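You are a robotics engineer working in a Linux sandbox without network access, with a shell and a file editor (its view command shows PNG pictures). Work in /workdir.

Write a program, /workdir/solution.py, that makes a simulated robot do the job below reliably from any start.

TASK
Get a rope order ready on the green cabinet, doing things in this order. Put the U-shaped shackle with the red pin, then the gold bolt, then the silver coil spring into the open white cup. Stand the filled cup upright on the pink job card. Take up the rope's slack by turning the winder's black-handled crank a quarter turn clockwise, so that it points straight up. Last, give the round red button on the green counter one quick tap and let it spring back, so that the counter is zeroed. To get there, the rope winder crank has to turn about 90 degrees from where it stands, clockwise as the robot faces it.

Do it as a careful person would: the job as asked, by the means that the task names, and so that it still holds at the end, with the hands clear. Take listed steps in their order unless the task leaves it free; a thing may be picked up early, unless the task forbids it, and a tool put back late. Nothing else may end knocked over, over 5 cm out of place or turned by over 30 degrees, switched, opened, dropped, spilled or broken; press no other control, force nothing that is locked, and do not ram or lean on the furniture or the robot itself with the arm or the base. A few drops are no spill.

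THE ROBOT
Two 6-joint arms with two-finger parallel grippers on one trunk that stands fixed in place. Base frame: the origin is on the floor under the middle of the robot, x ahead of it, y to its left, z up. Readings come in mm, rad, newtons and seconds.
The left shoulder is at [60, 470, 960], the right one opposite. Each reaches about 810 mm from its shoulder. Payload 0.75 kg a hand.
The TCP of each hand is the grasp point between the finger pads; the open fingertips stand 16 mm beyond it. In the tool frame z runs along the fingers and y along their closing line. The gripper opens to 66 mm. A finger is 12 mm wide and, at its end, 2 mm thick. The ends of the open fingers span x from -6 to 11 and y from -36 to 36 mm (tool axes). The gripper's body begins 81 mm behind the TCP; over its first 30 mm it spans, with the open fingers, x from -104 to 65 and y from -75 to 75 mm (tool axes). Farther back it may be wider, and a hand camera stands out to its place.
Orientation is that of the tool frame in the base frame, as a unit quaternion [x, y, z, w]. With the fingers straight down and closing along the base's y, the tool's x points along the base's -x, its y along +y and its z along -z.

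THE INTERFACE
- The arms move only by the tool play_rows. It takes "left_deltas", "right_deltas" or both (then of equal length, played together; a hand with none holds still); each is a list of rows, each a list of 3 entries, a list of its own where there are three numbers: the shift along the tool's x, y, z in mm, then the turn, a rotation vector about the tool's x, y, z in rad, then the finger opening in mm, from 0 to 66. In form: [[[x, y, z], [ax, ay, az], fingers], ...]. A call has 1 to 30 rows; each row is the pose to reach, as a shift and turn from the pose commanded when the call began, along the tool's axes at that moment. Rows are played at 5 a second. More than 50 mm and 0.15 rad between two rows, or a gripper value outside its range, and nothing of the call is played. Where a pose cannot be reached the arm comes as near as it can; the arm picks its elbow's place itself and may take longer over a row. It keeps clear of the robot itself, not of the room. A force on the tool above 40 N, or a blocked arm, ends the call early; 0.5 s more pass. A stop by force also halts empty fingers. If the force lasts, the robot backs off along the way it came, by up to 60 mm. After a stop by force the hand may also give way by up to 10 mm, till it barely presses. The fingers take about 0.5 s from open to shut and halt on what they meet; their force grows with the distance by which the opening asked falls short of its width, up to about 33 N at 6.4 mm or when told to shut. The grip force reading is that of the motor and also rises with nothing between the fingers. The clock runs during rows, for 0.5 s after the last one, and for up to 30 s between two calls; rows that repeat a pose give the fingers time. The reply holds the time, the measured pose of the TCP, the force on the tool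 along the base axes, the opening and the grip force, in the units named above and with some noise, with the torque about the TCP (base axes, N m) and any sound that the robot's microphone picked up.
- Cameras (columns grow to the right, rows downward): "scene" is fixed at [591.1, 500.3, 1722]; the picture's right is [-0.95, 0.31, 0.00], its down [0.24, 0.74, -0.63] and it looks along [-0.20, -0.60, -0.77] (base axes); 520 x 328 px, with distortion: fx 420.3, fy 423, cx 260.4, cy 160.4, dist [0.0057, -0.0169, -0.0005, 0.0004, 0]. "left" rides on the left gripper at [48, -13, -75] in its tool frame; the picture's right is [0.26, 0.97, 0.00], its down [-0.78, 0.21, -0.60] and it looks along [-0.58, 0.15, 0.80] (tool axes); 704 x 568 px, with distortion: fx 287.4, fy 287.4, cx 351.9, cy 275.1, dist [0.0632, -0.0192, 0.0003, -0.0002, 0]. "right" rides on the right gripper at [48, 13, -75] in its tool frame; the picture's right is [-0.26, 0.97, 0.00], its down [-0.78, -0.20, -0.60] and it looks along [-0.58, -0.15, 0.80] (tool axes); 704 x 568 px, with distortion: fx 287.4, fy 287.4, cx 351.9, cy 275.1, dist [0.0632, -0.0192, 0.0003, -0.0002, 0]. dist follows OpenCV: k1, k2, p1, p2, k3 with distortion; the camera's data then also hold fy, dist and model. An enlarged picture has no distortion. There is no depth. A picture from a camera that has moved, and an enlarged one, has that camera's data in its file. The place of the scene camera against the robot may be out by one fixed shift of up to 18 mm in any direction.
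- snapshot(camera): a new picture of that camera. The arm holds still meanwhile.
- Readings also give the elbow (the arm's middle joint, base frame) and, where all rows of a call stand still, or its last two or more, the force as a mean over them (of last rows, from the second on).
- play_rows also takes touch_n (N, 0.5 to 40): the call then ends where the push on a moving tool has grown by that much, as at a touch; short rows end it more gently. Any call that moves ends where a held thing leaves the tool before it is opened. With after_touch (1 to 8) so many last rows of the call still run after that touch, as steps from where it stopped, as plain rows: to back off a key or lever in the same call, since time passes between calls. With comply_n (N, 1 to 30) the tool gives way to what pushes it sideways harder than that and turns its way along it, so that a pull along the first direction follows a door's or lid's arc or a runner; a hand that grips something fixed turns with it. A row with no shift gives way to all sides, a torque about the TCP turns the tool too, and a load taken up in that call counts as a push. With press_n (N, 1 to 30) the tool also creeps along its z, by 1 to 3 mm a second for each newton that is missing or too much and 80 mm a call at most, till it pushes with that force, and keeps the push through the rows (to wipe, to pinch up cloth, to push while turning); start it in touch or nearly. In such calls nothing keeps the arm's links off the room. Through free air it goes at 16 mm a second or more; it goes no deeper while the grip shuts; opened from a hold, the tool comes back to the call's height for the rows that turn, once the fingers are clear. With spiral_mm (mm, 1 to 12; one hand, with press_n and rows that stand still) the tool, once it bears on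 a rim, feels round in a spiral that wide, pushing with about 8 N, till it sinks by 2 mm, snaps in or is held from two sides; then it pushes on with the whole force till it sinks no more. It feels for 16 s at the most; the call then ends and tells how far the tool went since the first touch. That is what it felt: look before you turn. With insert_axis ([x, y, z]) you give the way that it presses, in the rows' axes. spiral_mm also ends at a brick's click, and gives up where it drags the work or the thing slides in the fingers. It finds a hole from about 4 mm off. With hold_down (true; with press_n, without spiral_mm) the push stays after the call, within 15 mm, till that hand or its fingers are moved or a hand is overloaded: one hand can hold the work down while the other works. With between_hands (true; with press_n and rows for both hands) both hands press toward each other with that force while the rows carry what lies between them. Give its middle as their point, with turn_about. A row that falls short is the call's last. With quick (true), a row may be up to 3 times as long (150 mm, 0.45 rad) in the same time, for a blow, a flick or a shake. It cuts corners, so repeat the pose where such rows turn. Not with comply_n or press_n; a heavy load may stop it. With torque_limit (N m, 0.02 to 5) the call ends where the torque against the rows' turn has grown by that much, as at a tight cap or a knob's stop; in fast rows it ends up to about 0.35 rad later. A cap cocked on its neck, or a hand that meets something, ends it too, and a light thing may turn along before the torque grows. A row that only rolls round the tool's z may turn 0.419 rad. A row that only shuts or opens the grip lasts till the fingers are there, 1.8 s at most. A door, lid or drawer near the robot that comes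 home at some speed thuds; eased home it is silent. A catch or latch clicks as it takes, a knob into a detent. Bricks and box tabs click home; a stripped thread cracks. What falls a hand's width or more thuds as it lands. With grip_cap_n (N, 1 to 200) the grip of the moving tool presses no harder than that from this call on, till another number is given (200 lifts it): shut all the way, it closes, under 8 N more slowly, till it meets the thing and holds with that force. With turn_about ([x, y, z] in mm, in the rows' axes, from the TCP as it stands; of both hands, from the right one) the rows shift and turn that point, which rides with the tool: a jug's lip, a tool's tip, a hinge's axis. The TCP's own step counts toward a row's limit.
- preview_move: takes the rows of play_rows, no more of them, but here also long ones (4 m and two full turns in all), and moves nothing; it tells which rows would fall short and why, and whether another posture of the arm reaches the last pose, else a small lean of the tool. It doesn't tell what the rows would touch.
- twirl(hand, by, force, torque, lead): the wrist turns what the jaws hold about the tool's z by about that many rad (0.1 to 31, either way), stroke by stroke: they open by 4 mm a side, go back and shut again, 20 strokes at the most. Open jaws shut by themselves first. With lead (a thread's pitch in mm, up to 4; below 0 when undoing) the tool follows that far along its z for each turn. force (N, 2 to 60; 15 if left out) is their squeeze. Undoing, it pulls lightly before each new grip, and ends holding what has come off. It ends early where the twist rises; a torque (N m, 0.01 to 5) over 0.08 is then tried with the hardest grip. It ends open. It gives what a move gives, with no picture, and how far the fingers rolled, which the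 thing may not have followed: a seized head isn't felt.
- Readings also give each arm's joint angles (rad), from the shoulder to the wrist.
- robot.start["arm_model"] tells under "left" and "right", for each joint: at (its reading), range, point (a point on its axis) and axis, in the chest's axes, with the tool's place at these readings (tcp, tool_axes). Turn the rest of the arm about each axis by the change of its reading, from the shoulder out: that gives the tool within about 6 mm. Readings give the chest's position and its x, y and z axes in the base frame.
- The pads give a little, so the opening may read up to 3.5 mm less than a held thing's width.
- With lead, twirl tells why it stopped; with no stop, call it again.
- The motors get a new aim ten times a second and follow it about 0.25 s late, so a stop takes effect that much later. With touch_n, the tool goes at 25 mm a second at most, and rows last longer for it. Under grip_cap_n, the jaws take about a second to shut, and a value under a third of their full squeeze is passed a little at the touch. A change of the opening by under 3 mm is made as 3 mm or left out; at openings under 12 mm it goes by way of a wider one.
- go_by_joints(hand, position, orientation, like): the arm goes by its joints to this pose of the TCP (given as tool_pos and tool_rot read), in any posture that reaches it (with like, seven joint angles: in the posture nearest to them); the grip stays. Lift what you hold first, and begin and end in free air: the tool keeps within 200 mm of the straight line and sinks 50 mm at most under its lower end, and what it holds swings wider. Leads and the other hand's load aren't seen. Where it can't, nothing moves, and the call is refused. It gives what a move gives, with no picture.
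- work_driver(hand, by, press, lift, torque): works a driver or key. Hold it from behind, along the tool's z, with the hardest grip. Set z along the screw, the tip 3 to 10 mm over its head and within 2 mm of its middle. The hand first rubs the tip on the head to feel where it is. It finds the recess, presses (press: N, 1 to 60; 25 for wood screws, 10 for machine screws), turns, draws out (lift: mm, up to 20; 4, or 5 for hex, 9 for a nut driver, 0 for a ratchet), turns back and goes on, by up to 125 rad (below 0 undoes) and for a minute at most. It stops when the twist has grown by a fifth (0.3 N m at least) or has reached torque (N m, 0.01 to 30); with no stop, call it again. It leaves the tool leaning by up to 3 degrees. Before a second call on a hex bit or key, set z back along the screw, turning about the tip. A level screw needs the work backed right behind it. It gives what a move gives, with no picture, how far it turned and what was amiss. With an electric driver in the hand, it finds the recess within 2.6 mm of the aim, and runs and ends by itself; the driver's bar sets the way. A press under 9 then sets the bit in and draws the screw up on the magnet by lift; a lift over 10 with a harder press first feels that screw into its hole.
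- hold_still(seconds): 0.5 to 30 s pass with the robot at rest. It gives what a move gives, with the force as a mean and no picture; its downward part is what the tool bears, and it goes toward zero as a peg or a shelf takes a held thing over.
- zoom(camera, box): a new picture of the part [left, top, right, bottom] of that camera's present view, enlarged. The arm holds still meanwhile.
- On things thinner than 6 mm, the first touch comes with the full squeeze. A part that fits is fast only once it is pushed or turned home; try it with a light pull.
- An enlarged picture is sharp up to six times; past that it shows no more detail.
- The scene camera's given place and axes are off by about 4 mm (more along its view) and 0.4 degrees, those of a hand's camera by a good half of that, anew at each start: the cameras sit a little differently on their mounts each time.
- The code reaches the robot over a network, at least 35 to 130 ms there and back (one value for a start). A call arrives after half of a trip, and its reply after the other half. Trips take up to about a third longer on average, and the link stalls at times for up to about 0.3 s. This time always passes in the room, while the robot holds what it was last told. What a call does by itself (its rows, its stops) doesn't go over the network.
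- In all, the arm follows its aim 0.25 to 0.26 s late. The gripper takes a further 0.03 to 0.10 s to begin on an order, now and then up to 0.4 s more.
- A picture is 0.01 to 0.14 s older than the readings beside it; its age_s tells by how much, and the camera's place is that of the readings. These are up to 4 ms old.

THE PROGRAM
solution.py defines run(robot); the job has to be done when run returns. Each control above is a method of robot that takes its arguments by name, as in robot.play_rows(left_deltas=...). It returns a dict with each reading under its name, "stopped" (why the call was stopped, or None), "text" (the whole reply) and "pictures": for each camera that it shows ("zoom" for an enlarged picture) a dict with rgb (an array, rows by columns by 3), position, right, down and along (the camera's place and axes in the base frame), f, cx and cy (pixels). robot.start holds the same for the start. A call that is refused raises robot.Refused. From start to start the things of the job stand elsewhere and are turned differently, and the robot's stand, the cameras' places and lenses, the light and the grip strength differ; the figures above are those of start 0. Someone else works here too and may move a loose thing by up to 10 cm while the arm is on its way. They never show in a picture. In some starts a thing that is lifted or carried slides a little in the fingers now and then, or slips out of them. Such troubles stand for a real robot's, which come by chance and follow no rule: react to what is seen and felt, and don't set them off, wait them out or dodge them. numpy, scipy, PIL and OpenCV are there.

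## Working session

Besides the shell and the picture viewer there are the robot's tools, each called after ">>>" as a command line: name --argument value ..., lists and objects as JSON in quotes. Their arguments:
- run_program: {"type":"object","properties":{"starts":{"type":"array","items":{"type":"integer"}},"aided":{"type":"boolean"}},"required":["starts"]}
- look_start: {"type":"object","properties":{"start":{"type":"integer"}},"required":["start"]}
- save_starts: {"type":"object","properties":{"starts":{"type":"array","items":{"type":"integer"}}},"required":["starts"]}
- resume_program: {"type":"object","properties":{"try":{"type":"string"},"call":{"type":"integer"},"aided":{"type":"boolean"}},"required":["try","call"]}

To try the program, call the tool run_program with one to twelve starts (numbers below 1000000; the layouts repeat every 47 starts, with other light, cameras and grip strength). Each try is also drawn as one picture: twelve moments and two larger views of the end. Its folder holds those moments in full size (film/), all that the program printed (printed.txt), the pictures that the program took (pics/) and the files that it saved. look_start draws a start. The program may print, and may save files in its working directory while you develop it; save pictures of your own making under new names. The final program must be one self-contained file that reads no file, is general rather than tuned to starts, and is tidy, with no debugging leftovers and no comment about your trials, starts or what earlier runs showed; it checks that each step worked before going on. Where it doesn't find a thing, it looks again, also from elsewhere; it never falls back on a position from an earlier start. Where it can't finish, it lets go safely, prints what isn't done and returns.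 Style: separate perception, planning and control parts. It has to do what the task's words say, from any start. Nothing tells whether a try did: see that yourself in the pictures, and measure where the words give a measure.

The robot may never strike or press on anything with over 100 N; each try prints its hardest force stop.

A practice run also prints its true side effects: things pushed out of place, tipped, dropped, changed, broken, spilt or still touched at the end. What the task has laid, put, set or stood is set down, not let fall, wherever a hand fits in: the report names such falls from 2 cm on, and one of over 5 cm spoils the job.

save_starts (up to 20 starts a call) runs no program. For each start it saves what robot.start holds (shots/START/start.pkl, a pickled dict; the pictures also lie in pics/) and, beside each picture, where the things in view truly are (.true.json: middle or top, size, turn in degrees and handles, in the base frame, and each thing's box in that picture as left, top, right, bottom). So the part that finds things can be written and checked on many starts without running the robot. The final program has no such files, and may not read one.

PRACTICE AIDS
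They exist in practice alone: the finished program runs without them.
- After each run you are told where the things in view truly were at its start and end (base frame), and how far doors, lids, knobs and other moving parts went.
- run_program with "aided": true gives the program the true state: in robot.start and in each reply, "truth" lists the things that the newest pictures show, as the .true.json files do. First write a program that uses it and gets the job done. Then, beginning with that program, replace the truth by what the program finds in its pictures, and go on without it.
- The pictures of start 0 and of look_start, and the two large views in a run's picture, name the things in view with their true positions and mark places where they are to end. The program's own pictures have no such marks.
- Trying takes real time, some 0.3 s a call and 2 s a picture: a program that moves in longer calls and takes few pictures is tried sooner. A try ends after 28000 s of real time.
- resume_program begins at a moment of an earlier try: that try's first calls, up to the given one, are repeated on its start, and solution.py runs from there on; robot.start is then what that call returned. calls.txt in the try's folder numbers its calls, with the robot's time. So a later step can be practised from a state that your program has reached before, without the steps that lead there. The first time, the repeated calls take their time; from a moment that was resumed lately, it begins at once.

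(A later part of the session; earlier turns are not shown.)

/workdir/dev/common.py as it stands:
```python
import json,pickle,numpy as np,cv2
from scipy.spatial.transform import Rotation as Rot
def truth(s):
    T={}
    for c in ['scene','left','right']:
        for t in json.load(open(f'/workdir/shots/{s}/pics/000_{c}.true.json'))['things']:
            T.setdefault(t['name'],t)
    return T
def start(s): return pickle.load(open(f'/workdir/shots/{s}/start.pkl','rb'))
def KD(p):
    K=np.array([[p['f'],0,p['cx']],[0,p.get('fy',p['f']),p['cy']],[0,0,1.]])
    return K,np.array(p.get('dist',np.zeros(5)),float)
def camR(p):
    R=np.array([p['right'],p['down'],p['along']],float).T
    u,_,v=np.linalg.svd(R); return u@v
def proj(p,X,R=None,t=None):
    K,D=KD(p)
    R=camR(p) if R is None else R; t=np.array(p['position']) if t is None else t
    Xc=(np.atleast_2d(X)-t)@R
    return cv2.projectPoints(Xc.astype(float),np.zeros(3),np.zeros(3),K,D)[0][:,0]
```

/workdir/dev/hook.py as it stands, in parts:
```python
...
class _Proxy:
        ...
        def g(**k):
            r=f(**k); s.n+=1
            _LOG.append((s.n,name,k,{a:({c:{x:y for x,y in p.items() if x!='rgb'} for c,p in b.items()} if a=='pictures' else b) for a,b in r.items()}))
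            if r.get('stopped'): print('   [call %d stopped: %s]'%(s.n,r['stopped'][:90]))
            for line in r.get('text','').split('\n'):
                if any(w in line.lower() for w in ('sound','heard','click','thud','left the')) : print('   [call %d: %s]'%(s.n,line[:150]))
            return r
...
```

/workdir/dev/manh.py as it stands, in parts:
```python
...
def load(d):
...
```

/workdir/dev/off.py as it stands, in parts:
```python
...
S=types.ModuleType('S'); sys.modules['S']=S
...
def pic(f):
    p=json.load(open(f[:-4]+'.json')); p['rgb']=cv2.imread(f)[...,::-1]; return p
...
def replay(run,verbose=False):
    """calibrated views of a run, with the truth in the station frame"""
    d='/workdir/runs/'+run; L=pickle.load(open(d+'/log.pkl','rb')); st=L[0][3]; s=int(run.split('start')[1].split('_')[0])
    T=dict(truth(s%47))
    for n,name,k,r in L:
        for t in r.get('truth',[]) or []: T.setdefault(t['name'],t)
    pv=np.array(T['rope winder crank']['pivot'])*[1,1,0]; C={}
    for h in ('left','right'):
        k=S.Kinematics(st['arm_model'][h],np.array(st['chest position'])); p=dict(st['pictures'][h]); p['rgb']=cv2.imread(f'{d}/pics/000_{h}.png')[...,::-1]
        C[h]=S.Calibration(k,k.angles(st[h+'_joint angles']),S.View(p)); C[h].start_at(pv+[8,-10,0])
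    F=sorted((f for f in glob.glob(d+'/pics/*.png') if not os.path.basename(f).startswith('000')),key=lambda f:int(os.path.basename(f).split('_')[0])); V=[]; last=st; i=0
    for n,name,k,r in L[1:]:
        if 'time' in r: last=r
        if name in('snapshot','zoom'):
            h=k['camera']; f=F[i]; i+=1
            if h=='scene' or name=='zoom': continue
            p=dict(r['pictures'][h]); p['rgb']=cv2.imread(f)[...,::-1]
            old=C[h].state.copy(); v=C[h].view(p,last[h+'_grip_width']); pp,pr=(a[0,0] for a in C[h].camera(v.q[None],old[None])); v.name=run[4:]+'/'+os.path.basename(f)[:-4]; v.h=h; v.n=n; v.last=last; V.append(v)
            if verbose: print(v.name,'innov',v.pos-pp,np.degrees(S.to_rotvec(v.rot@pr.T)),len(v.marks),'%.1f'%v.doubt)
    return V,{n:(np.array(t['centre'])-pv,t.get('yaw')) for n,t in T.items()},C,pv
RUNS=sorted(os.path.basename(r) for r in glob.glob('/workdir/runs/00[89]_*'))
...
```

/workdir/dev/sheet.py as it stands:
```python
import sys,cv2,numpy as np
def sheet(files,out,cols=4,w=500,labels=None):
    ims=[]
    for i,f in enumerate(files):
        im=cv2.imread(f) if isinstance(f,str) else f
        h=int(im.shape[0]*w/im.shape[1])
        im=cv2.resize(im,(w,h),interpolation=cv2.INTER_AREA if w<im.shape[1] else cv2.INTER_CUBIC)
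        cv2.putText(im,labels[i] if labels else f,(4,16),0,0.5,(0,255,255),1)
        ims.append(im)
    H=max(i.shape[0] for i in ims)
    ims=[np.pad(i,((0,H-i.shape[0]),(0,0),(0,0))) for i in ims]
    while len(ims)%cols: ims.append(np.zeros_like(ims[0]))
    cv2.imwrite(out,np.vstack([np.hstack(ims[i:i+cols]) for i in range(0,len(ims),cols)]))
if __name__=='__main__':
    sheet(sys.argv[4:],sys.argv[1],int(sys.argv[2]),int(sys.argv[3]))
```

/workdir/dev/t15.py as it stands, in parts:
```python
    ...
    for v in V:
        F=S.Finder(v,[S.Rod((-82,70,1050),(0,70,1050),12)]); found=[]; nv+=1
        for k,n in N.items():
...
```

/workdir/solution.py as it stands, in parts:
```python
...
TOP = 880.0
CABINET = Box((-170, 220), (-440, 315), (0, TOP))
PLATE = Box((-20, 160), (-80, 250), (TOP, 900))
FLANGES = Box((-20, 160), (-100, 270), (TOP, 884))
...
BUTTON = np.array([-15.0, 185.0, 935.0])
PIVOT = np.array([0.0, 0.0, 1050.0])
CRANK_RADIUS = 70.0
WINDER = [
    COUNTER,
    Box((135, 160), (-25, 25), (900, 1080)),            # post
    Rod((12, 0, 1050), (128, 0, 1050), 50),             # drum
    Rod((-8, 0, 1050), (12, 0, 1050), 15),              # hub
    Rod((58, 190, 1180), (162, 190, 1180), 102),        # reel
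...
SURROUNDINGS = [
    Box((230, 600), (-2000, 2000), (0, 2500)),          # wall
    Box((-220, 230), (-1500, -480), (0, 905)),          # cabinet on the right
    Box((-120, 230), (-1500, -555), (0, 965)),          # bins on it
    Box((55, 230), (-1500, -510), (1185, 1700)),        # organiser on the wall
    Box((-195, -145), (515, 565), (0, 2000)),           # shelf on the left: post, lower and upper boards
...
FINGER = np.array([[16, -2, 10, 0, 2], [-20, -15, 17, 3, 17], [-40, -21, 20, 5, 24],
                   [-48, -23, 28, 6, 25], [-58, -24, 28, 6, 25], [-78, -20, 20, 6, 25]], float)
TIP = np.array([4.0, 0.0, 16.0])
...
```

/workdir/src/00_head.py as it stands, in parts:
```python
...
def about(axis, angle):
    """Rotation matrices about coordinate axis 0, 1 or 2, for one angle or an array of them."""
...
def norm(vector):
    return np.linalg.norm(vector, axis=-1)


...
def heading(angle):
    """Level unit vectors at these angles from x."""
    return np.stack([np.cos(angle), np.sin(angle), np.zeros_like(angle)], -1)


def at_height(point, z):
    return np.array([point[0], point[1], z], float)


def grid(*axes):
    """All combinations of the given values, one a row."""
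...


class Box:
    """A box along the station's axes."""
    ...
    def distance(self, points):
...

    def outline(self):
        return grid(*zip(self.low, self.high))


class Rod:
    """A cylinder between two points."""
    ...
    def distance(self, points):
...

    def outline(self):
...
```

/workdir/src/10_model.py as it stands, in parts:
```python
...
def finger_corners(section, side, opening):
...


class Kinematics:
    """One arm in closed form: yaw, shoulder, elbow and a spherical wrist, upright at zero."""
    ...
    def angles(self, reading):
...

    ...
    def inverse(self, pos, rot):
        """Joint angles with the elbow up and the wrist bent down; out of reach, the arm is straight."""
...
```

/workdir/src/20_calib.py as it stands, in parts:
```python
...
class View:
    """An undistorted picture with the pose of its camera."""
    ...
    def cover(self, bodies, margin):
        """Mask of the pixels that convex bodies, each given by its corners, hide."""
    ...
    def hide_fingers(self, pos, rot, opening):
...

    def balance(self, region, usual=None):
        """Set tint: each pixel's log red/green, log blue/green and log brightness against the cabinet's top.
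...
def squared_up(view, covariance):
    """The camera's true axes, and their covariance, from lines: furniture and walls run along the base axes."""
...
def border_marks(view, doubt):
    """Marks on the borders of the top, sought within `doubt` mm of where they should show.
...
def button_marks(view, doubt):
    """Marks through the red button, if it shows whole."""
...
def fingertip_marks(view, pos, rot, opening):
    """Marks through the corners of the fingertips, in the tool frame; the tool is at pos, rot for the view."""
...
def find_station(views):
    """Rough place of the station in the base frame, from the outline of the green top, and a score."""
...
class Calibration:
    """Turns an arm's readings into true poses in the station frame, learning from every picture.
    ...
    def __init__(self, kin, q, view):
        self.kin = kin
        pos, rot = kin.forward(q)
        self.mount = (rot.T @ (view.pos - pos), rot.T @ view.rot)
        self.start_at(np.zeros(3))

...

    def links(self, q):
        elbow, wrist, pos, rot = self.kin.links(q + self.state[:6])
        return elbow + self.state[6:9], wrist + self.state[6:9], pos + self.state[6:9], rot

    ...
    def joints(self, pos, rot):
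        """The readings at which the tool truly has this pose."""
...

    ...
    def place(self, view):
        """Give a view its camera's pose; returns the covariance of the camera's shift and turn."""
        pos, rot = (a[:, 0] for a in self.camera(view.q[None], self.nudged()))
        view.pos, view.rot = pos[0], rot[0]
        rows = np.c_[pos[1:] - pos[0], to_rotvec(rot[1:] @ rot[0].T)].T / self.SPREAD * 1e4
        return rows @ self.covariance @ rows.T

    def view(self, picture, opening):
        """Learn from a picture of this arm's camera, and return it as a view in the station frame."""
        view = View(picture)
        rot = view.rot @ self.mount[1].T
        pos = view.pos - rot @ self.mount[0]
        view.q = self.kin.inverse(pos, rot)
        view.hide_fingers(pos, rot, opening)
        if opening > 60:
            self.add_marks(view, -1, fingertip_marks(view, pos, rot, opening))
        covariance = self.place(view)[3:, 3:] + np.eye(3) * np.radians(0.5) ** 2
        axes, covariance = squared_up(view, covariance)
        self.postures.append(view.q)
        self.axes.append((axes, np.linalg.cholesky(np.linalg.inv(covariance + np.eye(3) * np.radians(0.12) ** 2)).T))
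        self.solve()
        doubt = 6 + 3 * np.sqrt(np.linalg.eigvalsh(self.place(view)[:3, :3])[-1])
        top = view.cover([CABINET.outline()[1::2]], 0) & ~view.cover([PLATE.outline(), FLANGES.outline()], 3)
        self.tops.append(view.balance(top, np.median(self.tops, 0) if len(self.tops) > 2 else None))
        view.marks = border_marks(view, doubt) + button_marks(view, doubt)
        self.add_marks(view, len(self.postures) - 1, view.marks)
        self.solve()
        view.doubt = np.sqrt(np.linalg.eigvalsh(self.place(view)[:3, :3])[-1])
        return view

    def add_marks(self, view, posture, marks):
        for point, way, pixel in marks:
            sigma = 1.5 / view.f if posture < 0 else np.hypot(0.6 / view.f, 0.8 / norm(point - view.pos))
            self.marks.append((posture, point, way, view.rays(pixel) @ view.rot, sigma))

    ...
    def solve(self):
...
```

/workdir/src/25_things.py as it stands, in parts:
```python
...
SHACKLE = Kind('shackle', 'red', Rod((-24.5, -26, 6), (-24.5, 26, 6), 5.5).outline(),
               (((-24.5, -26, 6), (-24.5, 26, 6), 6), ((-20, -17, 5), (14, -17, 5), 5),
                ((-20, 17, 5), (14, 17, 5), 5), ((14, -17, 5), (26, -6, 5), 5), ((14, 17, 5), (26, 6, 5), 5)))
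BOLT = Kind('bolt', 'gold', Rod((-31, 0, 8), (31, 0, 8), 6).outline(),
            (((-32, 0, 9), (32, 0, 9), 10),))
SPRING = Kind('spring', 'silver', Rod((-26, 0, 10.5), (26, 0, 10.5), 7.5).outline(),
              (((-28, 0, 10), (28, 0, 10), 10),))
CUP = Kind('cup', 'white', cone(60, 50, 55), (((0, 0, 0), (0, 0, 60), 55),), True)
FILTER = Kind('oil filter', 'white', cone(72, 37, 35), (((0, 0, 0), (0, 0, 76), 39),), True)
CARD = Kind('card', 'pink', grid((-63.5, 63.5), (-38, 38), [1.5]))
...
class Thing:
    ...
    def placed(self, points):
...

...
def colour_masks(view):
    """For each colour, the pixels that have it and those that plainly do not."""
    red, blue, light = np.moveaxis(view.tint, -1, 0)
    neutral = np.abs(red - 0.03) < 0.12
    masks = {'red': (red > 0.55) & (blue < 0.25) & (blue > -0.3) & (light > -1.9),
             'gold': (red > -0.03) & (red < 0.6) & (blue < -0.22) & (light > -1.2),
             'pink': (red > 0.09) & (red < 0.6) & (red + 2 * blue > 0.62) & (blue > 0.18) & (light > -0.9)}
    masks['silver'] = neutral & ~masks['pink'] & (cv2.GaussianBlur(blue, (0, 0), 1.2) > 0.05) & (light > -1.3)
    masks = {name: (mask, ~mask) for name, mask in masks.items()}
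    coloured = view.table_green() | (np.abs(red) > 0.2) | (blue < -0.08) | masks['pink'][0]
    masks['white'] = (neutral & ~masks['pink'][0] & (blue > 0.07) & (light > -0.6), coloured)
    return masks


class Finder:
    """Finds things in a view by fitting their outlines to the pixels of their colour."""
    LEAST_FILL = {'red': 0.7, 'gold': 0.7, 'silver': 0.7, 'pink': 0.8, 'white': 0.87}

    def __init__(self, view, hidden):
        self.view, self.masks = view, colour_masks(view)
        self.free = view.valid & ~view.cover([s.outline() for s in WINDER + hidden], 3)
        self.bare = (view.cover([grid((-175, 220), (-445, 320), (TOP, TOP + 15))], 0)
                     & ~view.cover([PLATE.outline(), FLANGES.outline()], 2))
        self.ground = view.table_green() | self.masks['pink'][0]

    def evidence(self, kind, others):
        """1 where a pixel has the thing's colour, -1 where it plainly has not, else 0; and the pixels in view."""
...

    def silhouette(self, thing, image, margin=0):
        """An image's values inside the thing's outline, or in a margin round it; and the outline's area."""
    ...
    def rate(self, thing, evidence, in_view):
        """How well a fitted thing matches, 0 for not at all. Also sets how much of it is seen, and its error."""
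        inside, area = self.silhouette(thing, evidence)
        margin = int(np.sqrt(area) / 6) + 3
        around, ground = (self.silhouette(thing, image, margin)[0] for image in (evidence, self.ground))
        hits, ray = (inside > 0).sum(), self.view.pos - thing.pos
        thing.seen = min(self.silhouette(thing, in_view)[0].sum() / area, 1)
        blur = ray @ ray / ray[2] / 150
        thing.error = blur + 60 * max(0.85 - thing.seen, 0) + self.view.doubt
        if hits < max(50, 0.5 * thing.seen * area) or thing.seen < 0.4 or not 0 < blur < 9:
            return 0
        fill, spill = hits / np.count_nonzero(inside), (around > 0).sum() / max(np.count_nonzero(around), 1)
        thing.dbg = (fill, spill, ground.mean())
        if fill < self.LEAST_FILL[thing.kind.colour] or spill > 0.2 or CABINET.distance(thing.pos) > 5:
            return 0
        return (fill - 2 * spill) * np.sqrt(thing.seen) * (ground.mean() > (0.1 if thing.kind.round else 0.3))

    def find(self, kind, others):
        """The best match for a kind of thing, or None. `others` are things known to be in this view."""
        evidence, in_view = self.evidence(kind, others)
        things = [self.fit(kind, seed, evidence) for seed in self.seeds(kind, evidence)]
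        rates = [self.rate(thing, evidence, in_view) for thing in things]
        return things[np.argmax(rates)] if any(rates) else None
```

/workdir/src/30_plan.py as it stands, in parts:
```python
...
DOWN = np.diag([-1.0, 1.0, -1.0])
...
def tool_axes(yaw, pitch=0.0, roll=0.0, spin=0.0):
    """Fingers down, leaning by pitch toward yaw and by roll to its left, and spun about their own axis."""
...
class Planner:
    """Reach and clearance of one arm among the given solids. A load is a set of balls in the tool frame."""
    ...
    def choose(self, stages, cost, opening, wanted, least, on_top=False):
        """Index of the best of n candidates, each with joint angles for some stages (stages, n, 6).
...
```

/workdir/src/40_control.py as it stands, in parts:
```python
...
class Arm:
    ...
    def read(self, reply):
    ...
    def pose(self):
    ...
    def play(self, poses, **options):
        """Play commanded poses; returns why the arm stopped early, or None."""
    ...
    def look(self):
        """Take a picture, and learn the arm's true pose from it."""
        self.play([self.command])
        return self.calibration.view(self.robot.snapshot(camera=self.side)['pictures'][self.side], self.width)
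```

```bash
cd /workdir/dev; cat st_err.py | head -30; cat > t17.py <<'E'
from off import *
def raw(p,k=None,c=None):
    v=S.View(p)
    if c is not None:
        rot=v.rot@c.mount[1].T; pos=v.pos-rot@c.mount[0]; v.q=k.inverse(pos,rot); v.hide_fingers(pos,rot,66)
        cov=c.place(v)[3:,3:]+np.eye(3)*np.radians(.5)**2
        axes,cv=S.squared_up(v,cov); c.postures.append(v.q); c.axes.append((axes,np.linalg.cholesky(np.linalg.inv(cv+np.eye(3)*np.radians(0.12)**2)).T)); c.solve(); c.place(v)
    return v
for run in RUNS:
    d='/workdir/runs/'+run; L=pickle.load(open(d+'/log.pkl','rb')); st=L[0][3]; s=int(run.split('start')[1]); pv=np.array(truth(s)['rope winder crank']['pivot'])*[1,1,0]
    P={}
    for h in ('scene','left','right'): P[h]=dict(st['pictures'][h]); P[h]['rgb']=cv2.imread(f'{d}/pics/000_{h}.png')[...,::-1]
    K={h:S.Kinematics(st['arm_model'][h],np.array(st['chest position'])) for h in('left','right')}
    C={h:S.Calibration(K[h],K[h].angles(st[h+'_joint angles']),S.View(P[h])) for h in K}
    V0=[raw(P['scene'])]+[raw(P[h],K[h],C[h]) for h in K]
    e=lambda V:(S.find_station(V)[0]-pv)[:2].astype(int)
    F=sorted((f for f in glob.glob(d+'/pics/*_right.png') if not os.path.basename(f).startswith('000')),key=lambda f:int(os.path.basename(f).split('_')[0]))
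    a,b,c=[raw(pic(F[i]),K['right'],C['right']) for i in (0,3,1)]
    print(run,'scene',e(V0[:1]),'start',e(V0),'+0',e(V0+[a]),'+0,3',e(V0+[a,b]),'0,3',e([a,b]),'r,0,3',e([V0[2],a,b]),'0,3,1',e([a,b,c]))
E
python3 t17.py
```

```text
from manh import *
from kin import *
np.set_printoptions(precision=1,suppress=True,linewidth=170)
for s in range(0,60,2):
    d=start(s); h='right'; p=d['pictures'][h]; v=dict(p=p,f=f'/workdir/shots/{s}/pics/000_{h}.png'); pos=np.array(d[h+'_tool_pos']);R=Rot.from_quat(d[h+'_tool_rot']).as_matrix()
    im=undist(v); E,H,k=manh(segments(im,fmask(p,pos,R,66)),p,camR(p)); Rc=E.as_matrix()@camR(p); c=pos+E.apply(p['position']-pos)
    th=[t for t in json.load(open(f'/workdir/shots/{s}/pics/000_right.true.json'))['things'] if 'box' in t and t['name'] in ['shackle','hex bolt','coil spring','index card']]
    K,D=KD(p); o=[]
    for t in th:
        b=t['box']; u=cv2.undistortPoints(np.array([[[(b[0]+b[2])/2,(b[1]+b[3])/2]]],float),K,D)[0,0]; r=Rc@np.r_[u,1]; X=c+r*(t['centre'][2]-c[2])/r[2]; o.append(t['centre']-X)
    print(s,np.degrees(E.as_rotvec()),np.median(o,0)[:2] if o else None,len(o))
008_start1 scene [-5 15] start [-5  5] +0 [-5  0] +0,3 [5 0] 0,3 [15  0] r,0,3 [15  0] 0,3,1 [15  0]
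008_start16 scene [ 10 -10] start [  0 -10] +0 [  0 -10] +0,3 [0 5] 0,3 [0 5] r,0,3 [0 5] 0,3,1 [0 5]
008_start40 scene [20  0] start [20 -5] +0 [20  5] +0,3 [20  5] 0,3 [20  5] r,0,3 [20  5] 0,3,1 [20  5]
009_start14 scene [0 5] start [ 0 -5] +0 [0 0] +0,3 [15  0] 0,3 [15  0] r,0,3 [15  0] 0,3,1 [15  0]
009_start21 scene [ 15 -20] start [ 10 -20] +0 [ 10 -20] +0,3 [ 10 -20] 0,3 [ 10 -85] r,0,3 [ 10 -95] 0,3,1 [0 0]
009_start26 scene [ 15 -10] start [15 -5] +0 [10 -5] +0,3 [15 -5] 0,3 [15 -5] r,0,3 [15 -5] 0,3,1 [15 -5]
009_start30 scene [ 20 -10] start [ 20 -10] +0 [ 20 -10] +0,3 [ 20 -10] 0,3 [ 15 -10] r,0,3 [ 15 -10] 0,3,1 [ 15 -10]
009_start37 scene [5 0] start [5 0] +0 [5 0] +0,3 [5 0] 0,3 [5 0] r,0,3 [5 0] 0,3,1 [5 0]
009_start4 scene [ 5 10] start [ 5 10] +0 [ 5 10] +0,3 [ 5 10] 0,3 [ 5 10] r,0,3 [ 5 15] 0,3,1 [ 5 10]
009_start46 scene [10 -5] start [10 -5] +0 [10  0] +0,3 [5 0] 0,3 [5 0] r,0,3 [5 0] 0,3,1 [5 0]
009_start9 scene [-10 -10] start [10 -5] +0 [ 5 -5] +0,3 [10 -5] 0,3 [15  0] r,0,3 [15  0] 0,3,1 [15  0]
```

```bash
cd /workdir/dev; cat > t18.py <<'E'
from off import *
exec(open('t17.py').read().split('for run')[0].split('import *')[1])
E=[]
for s in range(60):
    st=start(s); pv=np.array(truth(s)['rope winder crank']['pivot'])*[1,1,0]; P=st['pictures']
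    K={h:S.Kinematics(st['arm_model'][h],np.array(st['chest position'])) for h in('left','right')}
    C={h:S.Calibration(K[h],K[h].angles(st[h+'_joint angles']),S.View(P[h])) for h in K}
    V0=[raw(P['scene'])]+[raw(P[h],K[h],C[h]) for h in K]
    e=lambda V:(S.find_station(V)[0]-pv)[:2].astype(int)
    r=np.r_[e(V0[:1]),e(V0)]; E.append(r)
    if np.abs(r-[10,0,10,0]).max()>20: print(s,pv,r,'right only',e(V0[2:]))
E=np.array(E); print(np.median(E,0),E.std(0))
E
python3 t18.py
```

```text
2 [520. -40.   0.] [ 10 -45  10   5] right only [-10   5]
3 [520.  10.   0.] [ 10 -25  15 -20] right only [-5  0]
12 [520. -40.   0.] [-15  15 -10  15] right only [-10  15]
17 [520. 110.   0.] [ 30 -25  25 -20] right only [-15  10]
18 [520. 110.   0.] [ 30 -30  25 -25] right only [-5 10]
19 [520. -40.   0.] [10 70 10  5] right only [0 5]
23 [520. -40.   0.] [ -5 -30  -5 -15] right only [-5  5]
42 [520.  60.   0.] [ 15 -25  15 -20] right only [-15  15]
43 [520.  60.   0.] [  0 -25   0 -25] right only [-10   5]
52 [470.  10.   0.] [  0 -35   5 -35] right only [5 0]
56 [520. 110.   0.] [ 20 -30  20 -25] right only [10  5]
58 [520. 110.   0.] [-10  20   5 -60] right only [  5 -10]
[ 10. -10.  10.  -5.] [11.22 17.67  8.82 12.81]
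```

```bash
cd /workdir; python3 - <<'E'
p='src/20_calib.py'; s=open(p).read()
old=s[s.index("        self.start_at(np.zeros(3))"):s.index("    def links(self, q):")]
s=s.replace(old,'''        self.expected, self.state = np.zeros((2, len(self.SPREAD)))
        self.covariance = np.diag(self.SPREAD ** 2)
        self.postures, self.axes, self.marks, self.tops = [], [], [], []

    def start_at(self, station):
        """Set the station's rough place in the base frame."""
        self.expected[6:9] = self.state[6:9] = -station

''')
old=s[s.index("    def view(self, picture, opening):"):s.index("    def add_marks(")]
s=s.replace(old,'''    def level(self, picture, opening):
        """Learn from the fingertips and the straight lines in a picture of this arm's camera; returns its view."""
        view = View(picture)
        rot = view.rot @ self.mount[1].T
        pos = view.pos - rot @ self.mount[0]
        view.q, view.number = self.kin.inverse(pos, rot), len(self.postures)
        view.hide_fingers(pos, rot, opening)
        if opening > 60:
            self.add_marks(view, -1, fingertip_marks(view, pos, rot, opening))
        axes, covariance = squared_up(view, self.place(view)[3:, 3:] + np.eye(3) * np.radians(0.5) ** 2)
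        self.postures.append(view.q)
        self.axes.append((axes, np.linalg.cholesky(np.linalg.inv(covariance + np.eye(3) * np.radians(0.12) ** 2)).T))
        self.solve()
        self.place(view)
        return view

    def anchor(self, view):
        """Learn from the station's borders and button in a levelled view."""
        self.place(view)
        top = view.cover([CABINET.outline()[1::2]], 0) & ~view.cover([PLATE.outline(), FLANGES.outline()], 3)
        self.tops.append(view.balance(top, np.median(self.tops, 0) if len(self.tops) > 2 else None))
        view.marks = border_marks(view, 6 + 3 * view.doubt) + button_marks(view, 6 + 3 * view.doubt)
        self.add_marks(view, view.number, view.marks)
        self.solve()
        self.place(view)

''')
s=s.replace('''        """Give a view its camera's pose; returns the covariance of the camera's shift and turn."""''','''        """Give a view its camera's pose and the doubt in it; returns the covariance of its shift and turn."""''')
s=s.replace('''        return rows @ self.covariance @ rows.T
''','''        covariance = rows @ self.covariance @ rows.T
        view.doubt = np.sqrt(np.linalg.eigvalsh(covariance[:3, :3])[-1])
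        return covariance
''')
open(p,'w').write(s)

p='src/25_things.py'; s=open(p).read()
s=s.replace("""    masks = {name: (mask, ~mask) for name, mask in masks.items()}
""","""    masks = {name: (mask, ~mask) for name, mask in masks.items()}
    masks['gold'] = (masks['gold'][0], (light < 0.12) | (blue > 0.03))
""")
s=s.replace("view.cover([s.outline() for s in WINDER + hidden], 3)","view.cover([s.outline() for s in WINDER] + hidden, 3)")
s=s.replace("hits < max(50, 0.5 * thing.seen * area)","hits < max(50, 0.4 * thing.seen * area)")
s=s.replace("""    LEAST_FILL = {'red': 0.7, 'gold': 0.7, 'silver': 0.7, 'pink': 0.8, 'white': 0.87}
""","""    # By colour: the least share of the outline that has it, and of the margin that shows the top or the card.
    NEEDED = {'red': (0.7, 0.3), 'gold': (0.7, 0.35), 'silver': (0.68, 0.5), 'pink': (0.86, 0.15), 'white': (0.87, 0.1)}
""")
old=s[s.index("        if fill < self.LEAST_FILL"):s.index("    def find(self, kind, others):")]
s=s.replace(old,'''        enough = np.greater((fill, ground.mean()), self.NEEDED[thing.kind.colour]).all()
        return (fill - 2 * spill) * np.sqrt(thing.seen) * (enough and spill < 0.16 and CABINET.distance(thing.pos) < 5)

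''')
s+='''
    def rules_out(self, thing, others):
        """Whether the place of a thing is plainly in view, and empty."""
        inside, area = self.silhouette(thing, self.evidence(thing.kind, others)[0])
        return (inside < 0).sum() > 0.6 * area > 100 and thing.error < 6


def crank_solids(angle):
    """The crank's arm and its handle. The angle is 0 with the handle on the left and grows clockwise."""
    end = PIVOT + CRANK_RADIUS * about(0, angle) @ Y
    return [Rod(PIVOT - 4 * X, end - 4 * X, 9), Rod(end - 80 * X, end - 10 * X, 11)]


class World:
    """What is known of the crank and of the things that lie on the top."""

    def __init__(self):
        self.lying = [CUP, FILTER, SHACKLE, BOLT, CARD, SPRING]
        self.things, self.in_sight = {}, set()
        self.crank = 0.0

    def others(self, *kinds):
        return [thing for kind, thing in self.things.items() if kind not in kinds]

    def solids(self, *without):
        fixed = [FLANGES, PLATE] + WINDER + SURROUNDINGS + crank_solids(self.crank)
        return fixed + [solid for thing in self.others(*without) for solid in thing.solids()]

    def update(self, view, hidden):
        """Take in a view; `hidden` holds the corners of what the hand carries."""
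        finder = Finder(view, hidden + [solid.outline() for solid in crank_solids(self.crank)])
        self.in_sight = set()
        for kind in self.lying:
            old, new = self.things.get(kind), finder.find(kind, self.others(kind))
            if old and new and norm(new.pos - old.pos) < old.error + new.error + 2:
                self.things[kind] = new if new.error < 1.5 * old.error + 1 else old
            elif new and new.seen > (0.55 if old else 0.75):
                self.things[kind] = new
            else:
                if old and finder.rules_out(old, self.others(kind)):
                    old.error = 100.0
                continue
            self.in_sight.add(kind)
'''
open(p,'w').write(s)

p='src/40_control.py'; s=open(p).read()
s=s.replace('''        """Take a picture, and learn the arm's true pose from it."""
        self.play([self.command])
        return self.calibration.view(self.robot''','''        """A view from the hand's camera, once the arm is at rest."""
        self.play([self.command])
        return self.calibration.level(self.robot''')
open(p,'w').write(s)
p='dev/off.py'; s=open(p).read()
s=s.replace("v=C[h].view(p,last[h+'_grip_width']);","v=C[h].level(p,last[h+'_grip_width']); C[h].anchor(v);")
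open(p,'w').write(s)
E
sed -i 's/F=S.Finder(v,\[S.Rod((-82,70,1050),(0,70,1050),12)\])/F=S.Finder(v,[S.Rod((-82,70,1050),(0,70,1050),12).outline()])/' dev/t15.py; cd dev; python3 t15.py | tail -22; grep -n "commanded pose now" -r ../runs/007_start0/printed.txt | cut -c1-900; grep -n "touch\|up30" ../runs/007_start0/printed.txt | cut -c1-400
```

```text
start16/017_right stain cup err [  77. -111.] 0 seen 0.43 err 32.0 fill 0.93 spill 0.04 gr 0.33
start40/024_right new oil filter err [-48.  152.5] 0 seen 0.56 err 23.9 fill 0.94 spill 0.04 gr 0.30
start14/026_right stain cup err [   1. -154.] 0 seen 0.43 err 30.3 fill 0.93 spill 0.02 gr 0.66
start14/026_right new oil filter MISSED at [ 39. 263.] 343
start21/023_right hex bolt err [-5.5  7. ] -1 seen 1.00 err 3.7 fill 0.91 spill 0.04 gr 0.87
start21/049_left new oil filter err [-81.5 179. ] 0 seen 0.75 err 15.4 fill 0.92 spill 0.16 gr 0.36
start26/042_left coil spring MISSED at [240.  43.] 375
start30/023_right stain cup err [ 122.5 -247. ] 0 seen 0.69 err 16.3 fill 0.97 spill 0.04 gr 0.31
start30/023_right new oil filter err [-108.  226.] 0 seen 0.48 err 29.0 fill 0.97 spill 0.07 gr 0.30
start4/049_left coil spring err [ 37. 324.] -88 seen 0.43 err 28.4 fill 0.98 spill 0.02 gr 0.53
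start9/009_right coil spring err [4.  0.5] 12 seen 0.98 err 13.1 fill 0.74 spill 0.01 gr 0.99
0.13646026075321394
shackle 39 32 err [1.22 3.35 9.01] yaw [0.41 1.34 2.1 ] fill [0.78 0.86 0.91] spill [0.01 0.02 0.03] gr [0.41 0.47 0.7 ]
bolt 37 29 err [2.   4.44 8.9 ] yaw [0.57 1.42 3.06] fill [0.71 0.91 0.92] spill [0.06 0.08 0.1 ] gr [0.64 0.77 0.86]
cup 78 56 err [ 2.12  4.97 13.04] yaw [0. 0. 0.] fill [0.95 0.98 0.99] spill [0.01 0.05 0.13] gr [0.36 0.4  0.49]
oil filter 61 44 err [ 2.06  4.88 18.01] yaw [0. 0. 0.] fill [0.98 0.99 0.99] spill [0.02 0.04 0.07] gr [0.35 0.4  0.48]
card 50 31 err [ 1.12  3.64 14.51] yaw [0.24 0.38 1.28] fill [0.93 0.98 0.99] spill [0.   0.01 0.03] gr [0.6  0.66 0.84]
spring 42 29 err [2.92 4.48 7.02] yaw [ 1.87  5.02 12.16] fill [0.74 0.79 0.95] spill [0.05 0.12 0.15] gr [0.8  0.87 0.98]
46:touch 37.80 [ 0.01 -1.63 -2.51 -0.11  4.33 -0.04] [ 0.5  0.3 26.6] [0.9, 1.3, -1.2] stopped in row 4 (right hand): the force on the tool changed by as much as was asked; the commanded pose now lies on the row's line, as far along as the tool got
67:stopped in row 4 (right hand): the force on the tool changed by as much as was asked; the commanded pose now lies on the row's line, as far along as the tool got
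46:touch 37.80 [ 0.01 -1.63 -2.51 -0.11  4.33 -0.04] [ 0.5  0.3 26.6] [0.9, 1.3, -1.2] stopped in row 4 (right hand): the force on the tool changed by as much as was asked; the commanded pose now lies on the row's line, as far along as the tool got
69:up30 40.30 [-0.04 -1.69 -5.72  0.11  9.95 -0.16] [-2.4 -2.3 43. ] [-4.6, -3.6, -7.2] None
71:up30 41.10 [-0.04 -2.32 -9.5   0.11 15.05 -0.16] [-1.7 -2.1 68.3] [-2.0, -1.6, -9.3] None
```

```bash
cd /workdir; cat > src/35_moves.py <<'E'

@dataclass
class Pose:
    pos: np.ndarray
    rot: np.ndarray

    def back(self, distance):
        """This pose drawn back along the fingers."""
        return Pose(self.pos - distance * self.rot[..., 2], self.rot)

    def shifted(self, shift):
        return Pose(self.pos + shift, self.rot)

    def turned(self, rot, centre):
        return Pose(centre + (self.pos - centre) @ rot.T, rot @ self.rot)

    def local(self, balls):
        """Balls (x, y, z, radius) in the tool frame of this pose."""
        return np.c_[(balls[:, :3] - self.pos) @ self.rot, balls[:, 3]]

    def __getitem__(self, index):
        return Pose(self.pos[index], self.rot[index])


@dataclass
class Hold:
    """How a part is held: where along it, how wide the fingers open before and after, and how wide it is."""
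    place: float
    height: float
    before: float
    width: float
    after: float


HOLDS = {SHACKLE: Hold(-2, 5, 60, 42, 48), BOLT: Hold(0, 8, 32, 12, 20), SPRING: Hold(0, 10, 38, 19, 27)}
CUP_FLOOR, CUP_RIM = TOP + 3, TOP + 60
PINCH_OPENING = 28.0


class CupInside:
    """The cup's wall as it meets what comes in from above."""

    def __init__(self, cup):
        self.centre = cup.pos

    def distance(self, points):
        height = points[..., 2] - CUP_RIM
        gap = 52 + np.minimum(height, 0) / 12 - norm(points[..., :2] - self.centre[:2])
        return np.where(height < 0, gap, np.hypot(height, np.maximum(gap, 0)))


def balls_of(thing):
    """Balls that fill a thing."""
    if thing.kind is CUP:
        ring = heading(np.linspace(0, 2 * np.pi, 16, endpoint=False))
        rings = [np.c_[thing.pos + radius * ring + height * Z, np.full(16, 10)] for radius, height in ((42, 10), (46, 52))]
        return np.vstack(rings + [np.r_[thing.pos + 25 * Z, 25]])
    return np.vstack([np.c_[np.linspace(*thing.placed([start, end]), 9)[1:-1], np.full(7, radius)]
                      for start, end, radius in thing.kind.rods])


def angles(*degrees):
    return np.radians(degrees)


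def lowest(rot, balls):
    """Height of the lowest point of balls in the tool frame over the TCP, for orientations (n, 3, 3)."""
    return (rot[:, 2] @ balls[:, :3].T - balls[:, 3]).min(1)


def best_of(planner, stages, cost, opening, wanted, least):
    """Index and cost of the best candidate; each stage holds one pose of every candidate."""
    q = np.stack([planner.joints(stage.pos, stage.rot) for stage in stages])
    return planner.choose(q, cost, opening, wanted, least, on_top=True)


def plan_grasp(planner, part, now):
    """A pose and an opening for taking a part off the top, and the part's balls in the hand; or None."""
    hold = HOLDS[part.kind]
    flip, skew, pitch, roll, slide, gap = grid(
        (0, np.pi), angles(0, -12, 12, -24, 24), angles(*range(-50, 51, 10)), angles(0, -10, 10, -20, 20),
        (0, -9, 9), (-0.5, 5) if hold.height > 8 else [-0.5]).T
    rot = tool_axes(part.yaw + flip + skew, pitch, roll)
    pos = part.placed([hold.place, 0, 0]) + slide[:, None] * heading(part.yaw) - rot @ (TIP - hold.height * Z)
    cost = ((pitch / 0.55) ** 2 + (roll / 0.25) ** 2 + (skew / 0.27) ** 2 + (slide / 12) ** 2 + 0.3 * (gap > 0)
            + 0.15 * planner.joints(pos, rot)[:, 5] ** 2 + 0.5 * (1 - rot[:, :, 0] @ now[:, 0]))
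    for opening in (hold.before, hold.before - 8):
        tips = np.vstack([finger_corners(FINGER[0], side, opening) for side in (1, -1)])
        pos[:, 2] = TOP + gap - (rot[:, 2] @ tips.T).min(1)
        poses = Pose(pos, rot)
        index, _ = best_of(planner, [poses, poses.back(25), poses.back(60)], cost, opening, 8, 2)
        if index is not None:
            aligned = Thing(part.kind, part.pos, part.yaw + skew[index])
            load = poses[index].local(balls_of(aligned))
            load[:, 1] -= load[:, 1].mean()
            return poses[index], opening, load
    return None


def plan_filling(planner, cup, opening):
    """The pose at which the load rests on the cup's floor, and its cost; the planner knows the cup's inside."""
    turn, pitch, roll, ahead = grid(angles(*range(-165, 166, 15)), angles(*range(-25, 26, 5)), angles(0, -8, 8),
                                    (-8, -4, 0, 4, 8, 12, 16)).T
    bearing = planner.bearing(cup.pos)
    rot = tool_axes(bearing + turn, pitch, roll)
    pos = cup.pos + ahead[:, None] * heading(bearing) - rot @ TIP
    pos[:, 2] = CUP_FLOOR - lowest(rot, planner.load)
    tips = np.vstack([finger_corners(FINGER[0], side, opening) for side in (1, -1)])
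    pos[:, 2] = np.maximum(pos[:, 2], CUP_FLOOR + 1 - (rot[:, 2] @ tips.T).min(1))
    drop = (pos[:, 2] + rot[:, 2] @ planner.load[:, :3].mean(0)) - CUP_FLOOR - planner.load[:, 3].mean()
    poses = Pose(pos + 8 * Z, rot)
    cost = (pitch / 0.5) ** 2 + (roll / 0.25) ** 2 + (ahead / 25) ** 2 + 0.25 * turn ** 2 + (drop / 14) ** 2
    index, cost = best_of(planner, [poses, poses.back(40), poses.back(75)], cost, opening, 9, 0)
    return (None, cost) if index is None else (Pose(pos[index], rot[index]), cost)


def plan_pinch(planner, cup, goal):
    """Poses for taking the cup by its wall and for standing it at a goal, and their cost."""
    place, flip, pitch, swing = grid(angles(*range(0, 360, 10)), (1, -1), angles(*range(-60, 61, 10)),
                                     angles(0, -30, 30, -60, 60)).T
    yaw = place + flip * np.pi / 2
    rot = about(2, yaw) @ about(0, -flip * 0.083) @ about(1, -pitch) @ DOWN
    depth = 24 - 7 * np.abs(pitch)
    middle = cup.pos + (53.5 - depth / 24)[:, None] * heading(place) + (60 - depth / 2)[:, None] * Z
    take = Pose(middle - rot @ TIP + (depth / 2 / np.cos(pitch))[:, None] * rot[..., 2], rot)
    turn = about(2, planner.bearing(goal) - planner.bearing(cup.pos) + swing)
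    stand = Pose(goal + np.einsum('nij,nj->ni', turn, take.pos - cup.pos), turn @ rot)
    spin = planner.joints(take.pos, take.rot)[:, 5]
    stages = [take, take.back(50), take.shifted(25 * Z), stand, stand.back(50), stand.shifted(25 * Z)]
    index, cost = best_of(planner, stages, (pitch / 0.5) ** 2 + 0.3 * swing ** 2 + 0.2 * spin ** 2, PINCH_OPENING, 15, 4)
    return (None, None, cost) if index is None else (take[index], stand[index], cost)


def free_places(solids, card, radius):
    """Places on the top, and how much room a round thing has at each."""
    places = grid(np.arange(-150 + radius, 215 - radius, 8), np.arange(-425 + radius, 100, 8), [TOP])
    room = np.min([solid.distance(places + height * Z) for solid in solids for height in (3, 10, 60)], 0)
    on_card = Box((-63.5, 63.5), (-38, 38), (-1, 1)).distance((places - card.pos) @ about(2, card.yaw))
    return places, room - radius, on_card - radius


def plan_crank(planner_at, start, end):
    """The pose for holding the crank's handle at angle `start` that can follow it to `end`, and its cost.

    planner_at(angle) gives the planner that knows the crank's arm at that angle.
    """
    slant, lean, flip = grid(angles(0, -20, 20, -40, 40, 180, 160, 200), angles(*range(15, 91, 15)), (0, np.pi)).T
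    rot = about(0, start + slant - np.pi / 2) @ tool_axes(0.0, lean, spin=flip)
    middle = PIVOT + CRANK_RADIUS * about(0, start) @ Y - 50 * X
    hold = Pose(middle - rot @ (TIP - 14 * Z), rot)
    stages = [hold.turned(about(0, share * (end - start)), PIVOT) for share in np.linspace(0, 1, 7)]
    planner = planner_at(start)
    stages += [stages[0].back(55), stages[-1].back(55)]
    q = np.stack([planner.joints(stage.pos, stage.rot) for stage in stages])
    swept = np.abs(np.diff(q[:7], axis=0)).sum(0)
    cost = 2 * np.sin(slant) ** 2 + (lean - 0.8) ** 2 + 0.1 * (swept ** 2).sum(1)
    index, cost = planner.choose(q, cost, 50, 15, 5)
    return (None, cost) if index is None else (hold[index], cost)


def plan_tap(planner):
    """The pose at which the shut fingertips just touch the button, and its cost."""
    yaw, pitch, spin = grid(angles(*range(-45, 46, 15)), angles(*range(35, 81, 9)), angles(0, -45, 45, -90, 90)).T
    rot = tool_axes(yaw, pitch, spin=spin)
    tips = rot @ np.vstack([finger_corners(FINGER[0], side, 0) for side in (1, -1)]).T
    lead = np.exp(tips[:, 0] / 2)
    pos = BUTTON - np.einsum('nik,nk->ni', tips, lead / lead.sum(1, keepdims=True))
    pos[:, 0] = BUTTON[0] - tips[:, 0].max(1)
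    poses = Pose(pos, rot)
    cost = 3 * (1 - rot[:, 0, 2]) + 0.3 * spin ** 2
    index, cost = best_of(planner, [poses, poses.shifted(-40 * X)], cost, 0, 14, 6)
    return (None, cost) if index is None else (poses[index], cost)
E
cat > dev/t19.py <<'E'
from off import *
import time
N={S.SHACKLE:'shackle',S.BOLT:'hex bolt',S.CUP:'stain cup',S.FILTER:'new oil filter',S.CARD:'index card',S.SPRING:'coil spring'}
def setup(s):
    st=start(s); T=truth(s); pv=np.array(T['rope winder crank']['pivot'])*[1,1,0]; W=S.World(); C={}
    for k,n in N.items():
        if n in T: W.things[k]=S.Thing(k,S.at_height(np.array(T[n]['centre'])-pv,880),np.radians(T[n]['yaw']))
    if S.FILTER not in W.things:
        try: W.things[S.FILTER]=S.Thing(S.FILTER,S.at_height(FIL[s],880))
        except KeyError: pass
    for h in('left','right'):
        k=S.Kinematics(st['arm_model'][h],np.array(st['chest position'])); C[h]=S.Calibration(k,k.angles(st[h+'_joint angles']),S.View(st['pictures'][h])); C[h].start_at(pv)
    return W,C
FIL={1:(110,-310),16:(186,-310),40:(179,-310),14:(103,-310),21:(96,-310),26:(130,-359),30:(130,-388),37:(130,-394),4:(130,-351),46:(130,-344),9:(182,-310)}
def desc(p,P):
    if p is None: return 'NONE'
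    z=p.rot[:,2]; return 't%2.0f r%3.0f s%4.0f'%(np.degrees(np.arccos(-z[2])),np.degrees(np.arcsin(p.rot[2,1])),np.degrees(P.joints(p.pos,p.rot)[5]))
if __name__=='__main__':
  for s in eval(sys.argv[1]):
    W,C=setup(s); c=C['right']; o='%2d'%s; t0=time.time(); cup=W.things[S.CUP]; gone=[]
    for k in (S.SHACKLE,S.BOLT,S.SPRING):
        gone.append(k); P=S.Planner(c,W.solids(*gone)); g=S.plan_grasp(P,W.things[k],S.DOWN)
        if g is None: o+=' | %s NONE'%k.name; continue
        o+=' | '+desc(g[0],P)+' o%d'%g[1]
        if k is S.SHACKLE:
            P=S.Planner(c,W.solids(S.CUP,*gone)+[S.CupInside(cup)],g[2]); p,cost=S.plan_filling(P,cup,S.HOLDS[k].after)
            o+=' fill d%3.0f '%S.norm((cup.pos-P.shoulder)[:2])+desc(p,P)+' c%.1f'%cost
    P=S.Planner(c,W.solids(S.CUP,*gone)); a,b,cost=S.plan_pinch(P,cup,W.things[S.CARD].pos); o+=' | pinch '+desc(a,P)+' c%.1f'%cost
    print(o,'%.1fs'%(time.time()-t0))
E
cd dev; python3 t19.py "range(47)"
```

```text
 0 | t 0 r  0 s  69 o60 fill d692 NONE cinf | t 0 r  0 s  55 o32 | t10 r 10 s  33 o38 | pinch t40 r  5 s -34 c2.1 0.1s
 1 | t 0 r  0 s  39 o60 fill d569 t10 r  0 s   0 c1.2 | t 0 r  0 s  78 o32 | t 0 r  0 s  90 o38 | pinch t11 r -5 s  -3 c0.1 0.5s
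 2 | t 0 r  0 s  62 o60 fill d665 t25 r  0 s  -0 c4.0 | t 0 r  0 s -40 o32 | t 0 r  0 s  -4 o38 | pinch t30 r  5 s -21 c1.2 0.3s
 3 | t 0 r  0 s  64 o60 fill d639 t21 r  8 s  33 c3.2 | t 0 r  0 s -51 o32 | t10 r  0 s  76 o38 | pinch t21 r -5 s  27 c0.9 0.5s
 4 | t 0 r  0 s -49 o60 fill d675 NONE cinf | t 0 r  0 s  -2 o32 | t31 r-10 s -47 o38 | pinch t30 r -5 s  19 c1.6 0.2s
 5 | t 0 r  0 s  64 o60 fill d601 t15 r  0 s   0 c1.7 | t 0 r  0 s  41 o32 | t 0 r  0 s -19 o38 | pinch t11 r -5 s  32 c0.5 0.5s
 6 | t10 r  0 s  95 o60 fill d723 NONE cinf | t 0 r  0 s  61 o32 | t10 r  0 s -56 o38 | pinch t50 r  5 s -19 c3.2 0.2s
 7 | t 0 r  0 s -15 o60 fill d569 t10 r  0 s   0 c1.2 | t 0 r  0 s 111 o32 | t40 r  0 s  59 o38 | pinch t11 r -5 s   3 c0.1 0.6s
 8 | t 0 r  0 s -29 o60 fill d589 t15 r  0 s  -0 c1.6 | t 0 r  0 s -16 o32 | t 0 r  0 s  59 o38 | pinch t11 r -5 s  20 c0.2 0.5s
 9 | t 0 r  0 s  39 o60 fill d693 NONE cinf | t 0 r  0 s  93 o32 | t36 r 20 s  81 o38 | pinch t40 r  5 s -17 c2.1 0.1s
10 | t 0 r  0 s -33 o60 fill d607 t15 r  0 s   0 c1.8 | t 0 r  0 s -55 o32 | t10 r  0 s  64 o38 | pinch t21 r -5 s  -3 c0.5 0.4s
11 | t 0 r  0 s  63 o60 fill d671 NONE cinf | t 0 r  0 s -16 o32 | t 0 r  0 s   3 o38 | pinch t30 r -5 s  21 c1.4 0.2s
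12 | t 0 r  0 s  55 o60 fill d535 t 5 r  0 s   0 c1.1 | t 0 r  0 s -16 o32 | t30 r  0 s   1 o38 | pinch t 5 r -5 s   8 c0.0 0.8s
13 | t 0 r  0 s  93 o60 fill d532 t 5 r  0 s  -0 c1.1 | t 0 r  0 s  16 o32 | t10 r  0 s  24 o38 | pinch t 5 r -5 s   8 c0.0 0.9s
14 | t 0 r  0 s  38 o60 fill d627 t20 r  0 s  -0 c2.6 | t 0 r  0 s  21 o32 | t10 r  0 s -15 o38 | pinch t21 r -5 s  21 c0.6 0.5s
15 | t 0 r  0 s  43 o60 fill d630 t20 r  0 s   0 c2.7 | t 0 r  0 s  97 o32 | t10 r  0 s  -9 o38 | pinch t21 r  5 s -22 c0.6 0.5s
16 | t 0 r  0 s -39 o60 fill d535 t 5 r  0 s -31 c1.7 | t 0 r  0 s -31 o32 | t10 r  0 s -25 o38 | pinch t 5 r  5 s -33 c0.1 1.4s
17 | t 0 r  0 s -22 o60 fill d699 NONE cinf | t20 r  0 s -40 o32 | t20 r 20 s  88 o38 | pinch t40 r  5 s -32 c2.2 0.2s
18 | t 0 r  0 s -32 o60 fill d718 NONE cinf | t 0 r  0 s  94 o32 | t 0 r  0 s  13 o38 | pinch t50 r -5 s  31 c3.2 0.2s
19 | t 0 r  0 s  -0 o60 fill d569 t10 r  0 s   0 c1.2 | t 0 r  0 s  50 o32 | t 0 r  0 s  75 o38 | pinch t11 r  5 s   3 c0.1 0.8s
20 | t 0 r  0 s  68 o60 fill d662 t26 r -8 s -35 c6.1 | t 0 r  0 s 108 o32 | t 0 r  0 s -38 o38 | pinch t30 r  5 s -24 c1.2 0.3s
21 | t 0 r  0 s   3 o60 fill d623 t20 r  0 s  -0 c2.5 | t 0 r  0 s  92 o32 | t20 r  0 s -34 o38 | pinch t21 r -5 s  17 c0.5 0.4s
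22 | t 0 r  0 s -60 o60 fill d605 t15 r  0 s   0 c2.0 | t 0 r  0 s 100 o32 | t 0 r  0 s  35 o38 | pinch t21 r  5 s   4 c0.5 0.5s
23 | t 0 r  0 s -29 o60 fill d654 t25 r  0 s   0 c3.7 | t 0 r  0 s -32 o32 | t14 r 10 s  43 o38 | pinch t30 r  5 s -10 c1.1 0.3s
24 | t 0 r  0 s  83 o60 fill d505 t 5 r  0 s  -0 c1.1 | t 0 r  0 s  57 o32 | t 0 r  0 s 102 o38 | pinch t 5 r  5 s   3 c0.0 1.1s
25 | t 0 r  0 s -36 o60 fill d617 t20 r  0 s   0 c2.4 | t 0 r  0 s 120 o32 | t10 r  0 s  33 o38 | pinch t21 r -5 s  10 c0.5 0.5s
26 | t 0 r  0 s -54 o60 fill d549 t15 r  0 s  -0 c1.6 | t 0 r  0 s  -9 o32 | t22 r-10 s  15 o38 | pinch t 5 r  5 s -29 c0.1 1.0s
27 | t 0 r  0 s -71 o60 fill d551 t 5 r  0 s   0 c1.1 | t 0 r  0 s -30 o32 | t10 r 10 s  98 o38 | pinch t 5 r -5 s  34 c0.1 0.6s
28 | t 0 r  0 s  31 o60 fill d654 t26 r -8 s -35 c4.1 | t 0 r  0 s  46 o32 | t20 r  0 s  -6 o38 | pinch t30 r  5 s -24 c1.1 0.3s
29 | t 0 r  0 s  69 o60 fill d636 t20 r  0 s  -0 c2.9 | t 0 r  0 s -23 o32 | t10 r 10 s  81 o38 | pinch t21 r  5 s -31 c0.8 0.3s
30 | t 0 r  0 s  60 o60 fill d712 NONE cinf | t 0 r  0 s  68 o32 | t22 r 10 s 103 o38 | pinch t40 r  5 s -22 c2.7 0.2s
31 | t 0 r  0 s  56 o60 fill d626 t20 r  0 s  -0 c2.4 | t 0 r  0 s  23 o32 | t30 r  0 s  -7 o38 | pinch t21 r  5 s -23 c0.6 0.4s
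32 | t 0 r  0 s -23 o60 fill d629 t20 r  0 s  -0 c2.7 | t 0 r  0 s  22 o32 | t10 r  0 s  16 o38 | pinch t21 r -5 s  20 c0.6 0.4s
33 | t 0 r  0 s  33 o60 fill d614 t20 r  0 s -19 c2.8 | t 0 r  0 s  87 o32 | t 0 r  0 s  23 o38 | pinch t21 r  5 s  -6 c0.5 0.5s
34 | t 0 r  0 s -48 o60 fill d679 NONE cinf | t10 r  0 s -35 o32 | t10 r  0 s -56 o38 | pinch t30 r  5 s -25 c1.8 0.2s
35 | t 0 r  0 s -24 o60 fill d563 t10 r  0 s  -0 c1.2 | t 0 r  0 s -39 o32 | t30 r  0 s  56 o38 | pinch t11 r  5 s  -5 c0.1 0.6s
36 | t 0 r  0 s  85 o60 fill d594 t15 r  0 s  -0 c1.8 | t 0 r  0 s  41 o32 | t30 r  0 s  -9 o38 | pinch t11 r  5 s -28 c0.3 0.6s
37 | t 0 r  0 s -63 o60 fill d665 t26 r -8 s-145 c7.7 | t 0 r  0 s -72 o32 | t 0 r  0 s  62 o38 | pinch t30 r  5 s -18 c1.2 0.2s
38 | t 0 r  0 s -32 o60 fill d606 t15 r  0 s  -0 c2.0 | t 0 r  0 s -36 o32 | t22 r-10 s -27 o38 | pinch t21 r  5 s   2 c0.5 0.4s
39 | t 0 r  0 s  43 o60 fill d590 t13 r -8 s -46 c2.0 | t 0 r  0 s -15 o32 | t 0 r  0 s -22 o38 | pinch t11 r  5 s  -5 c0.3 0.7s
40 | t31 r-10 s -63 o60 fill d793 NONE cinf | t 0 r  0 s  51 o32 | t51 r 10 s  40 o38 | pinch NONE cinf 0.1s
41 | t 0 r  0 s  23 o60 fill d616 t15 r  0 s   0 c2.2 | t 0 r  0 s  32 o32 | t28 r 20 s  69 o38 | pinch t21 r -5 s  14 c0.5 0.4s
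42 | t 0 r  0 s  40 o60 fill d693 NONE cinf | t 0 r  0 s  27 o32 | t10 r  0 s  -9 o38 | pinch t40 r -5 s  31 c2.1 0.2s
43 | t 0 r  0 s -64 o60 fill d685 NONE cinf | t 0 r  0 s  -3 o32 | t 0 r  0 s -17 o38 | pinch t40 r -5 s  12 c2.0 0.2s
44 | t 0 r  0 s  63 o60 fill d675 NONE cinf | t 0 r  0 s -27 o32 | t10 r 10 s  89 o38 | pinch t30 r  5 s -24 c1.5 0.2s
45 | t10 r  0 s  74 o60 fill d557 t 9 r -8 s -44 c2.9 | t 0 r  0 s -50 o32 | t 0 r  0 s -22 o38 | pinch t11 r  5 s -29 c0.2 1.6s
46 | t 0 r  0 s  80 o60 fill d707 NONE cinf | t10 r  0 s -24 o32 | t22 r-10 s -51 o38 | pinch t40 r -5 s  26 c2.3 0.2s
```

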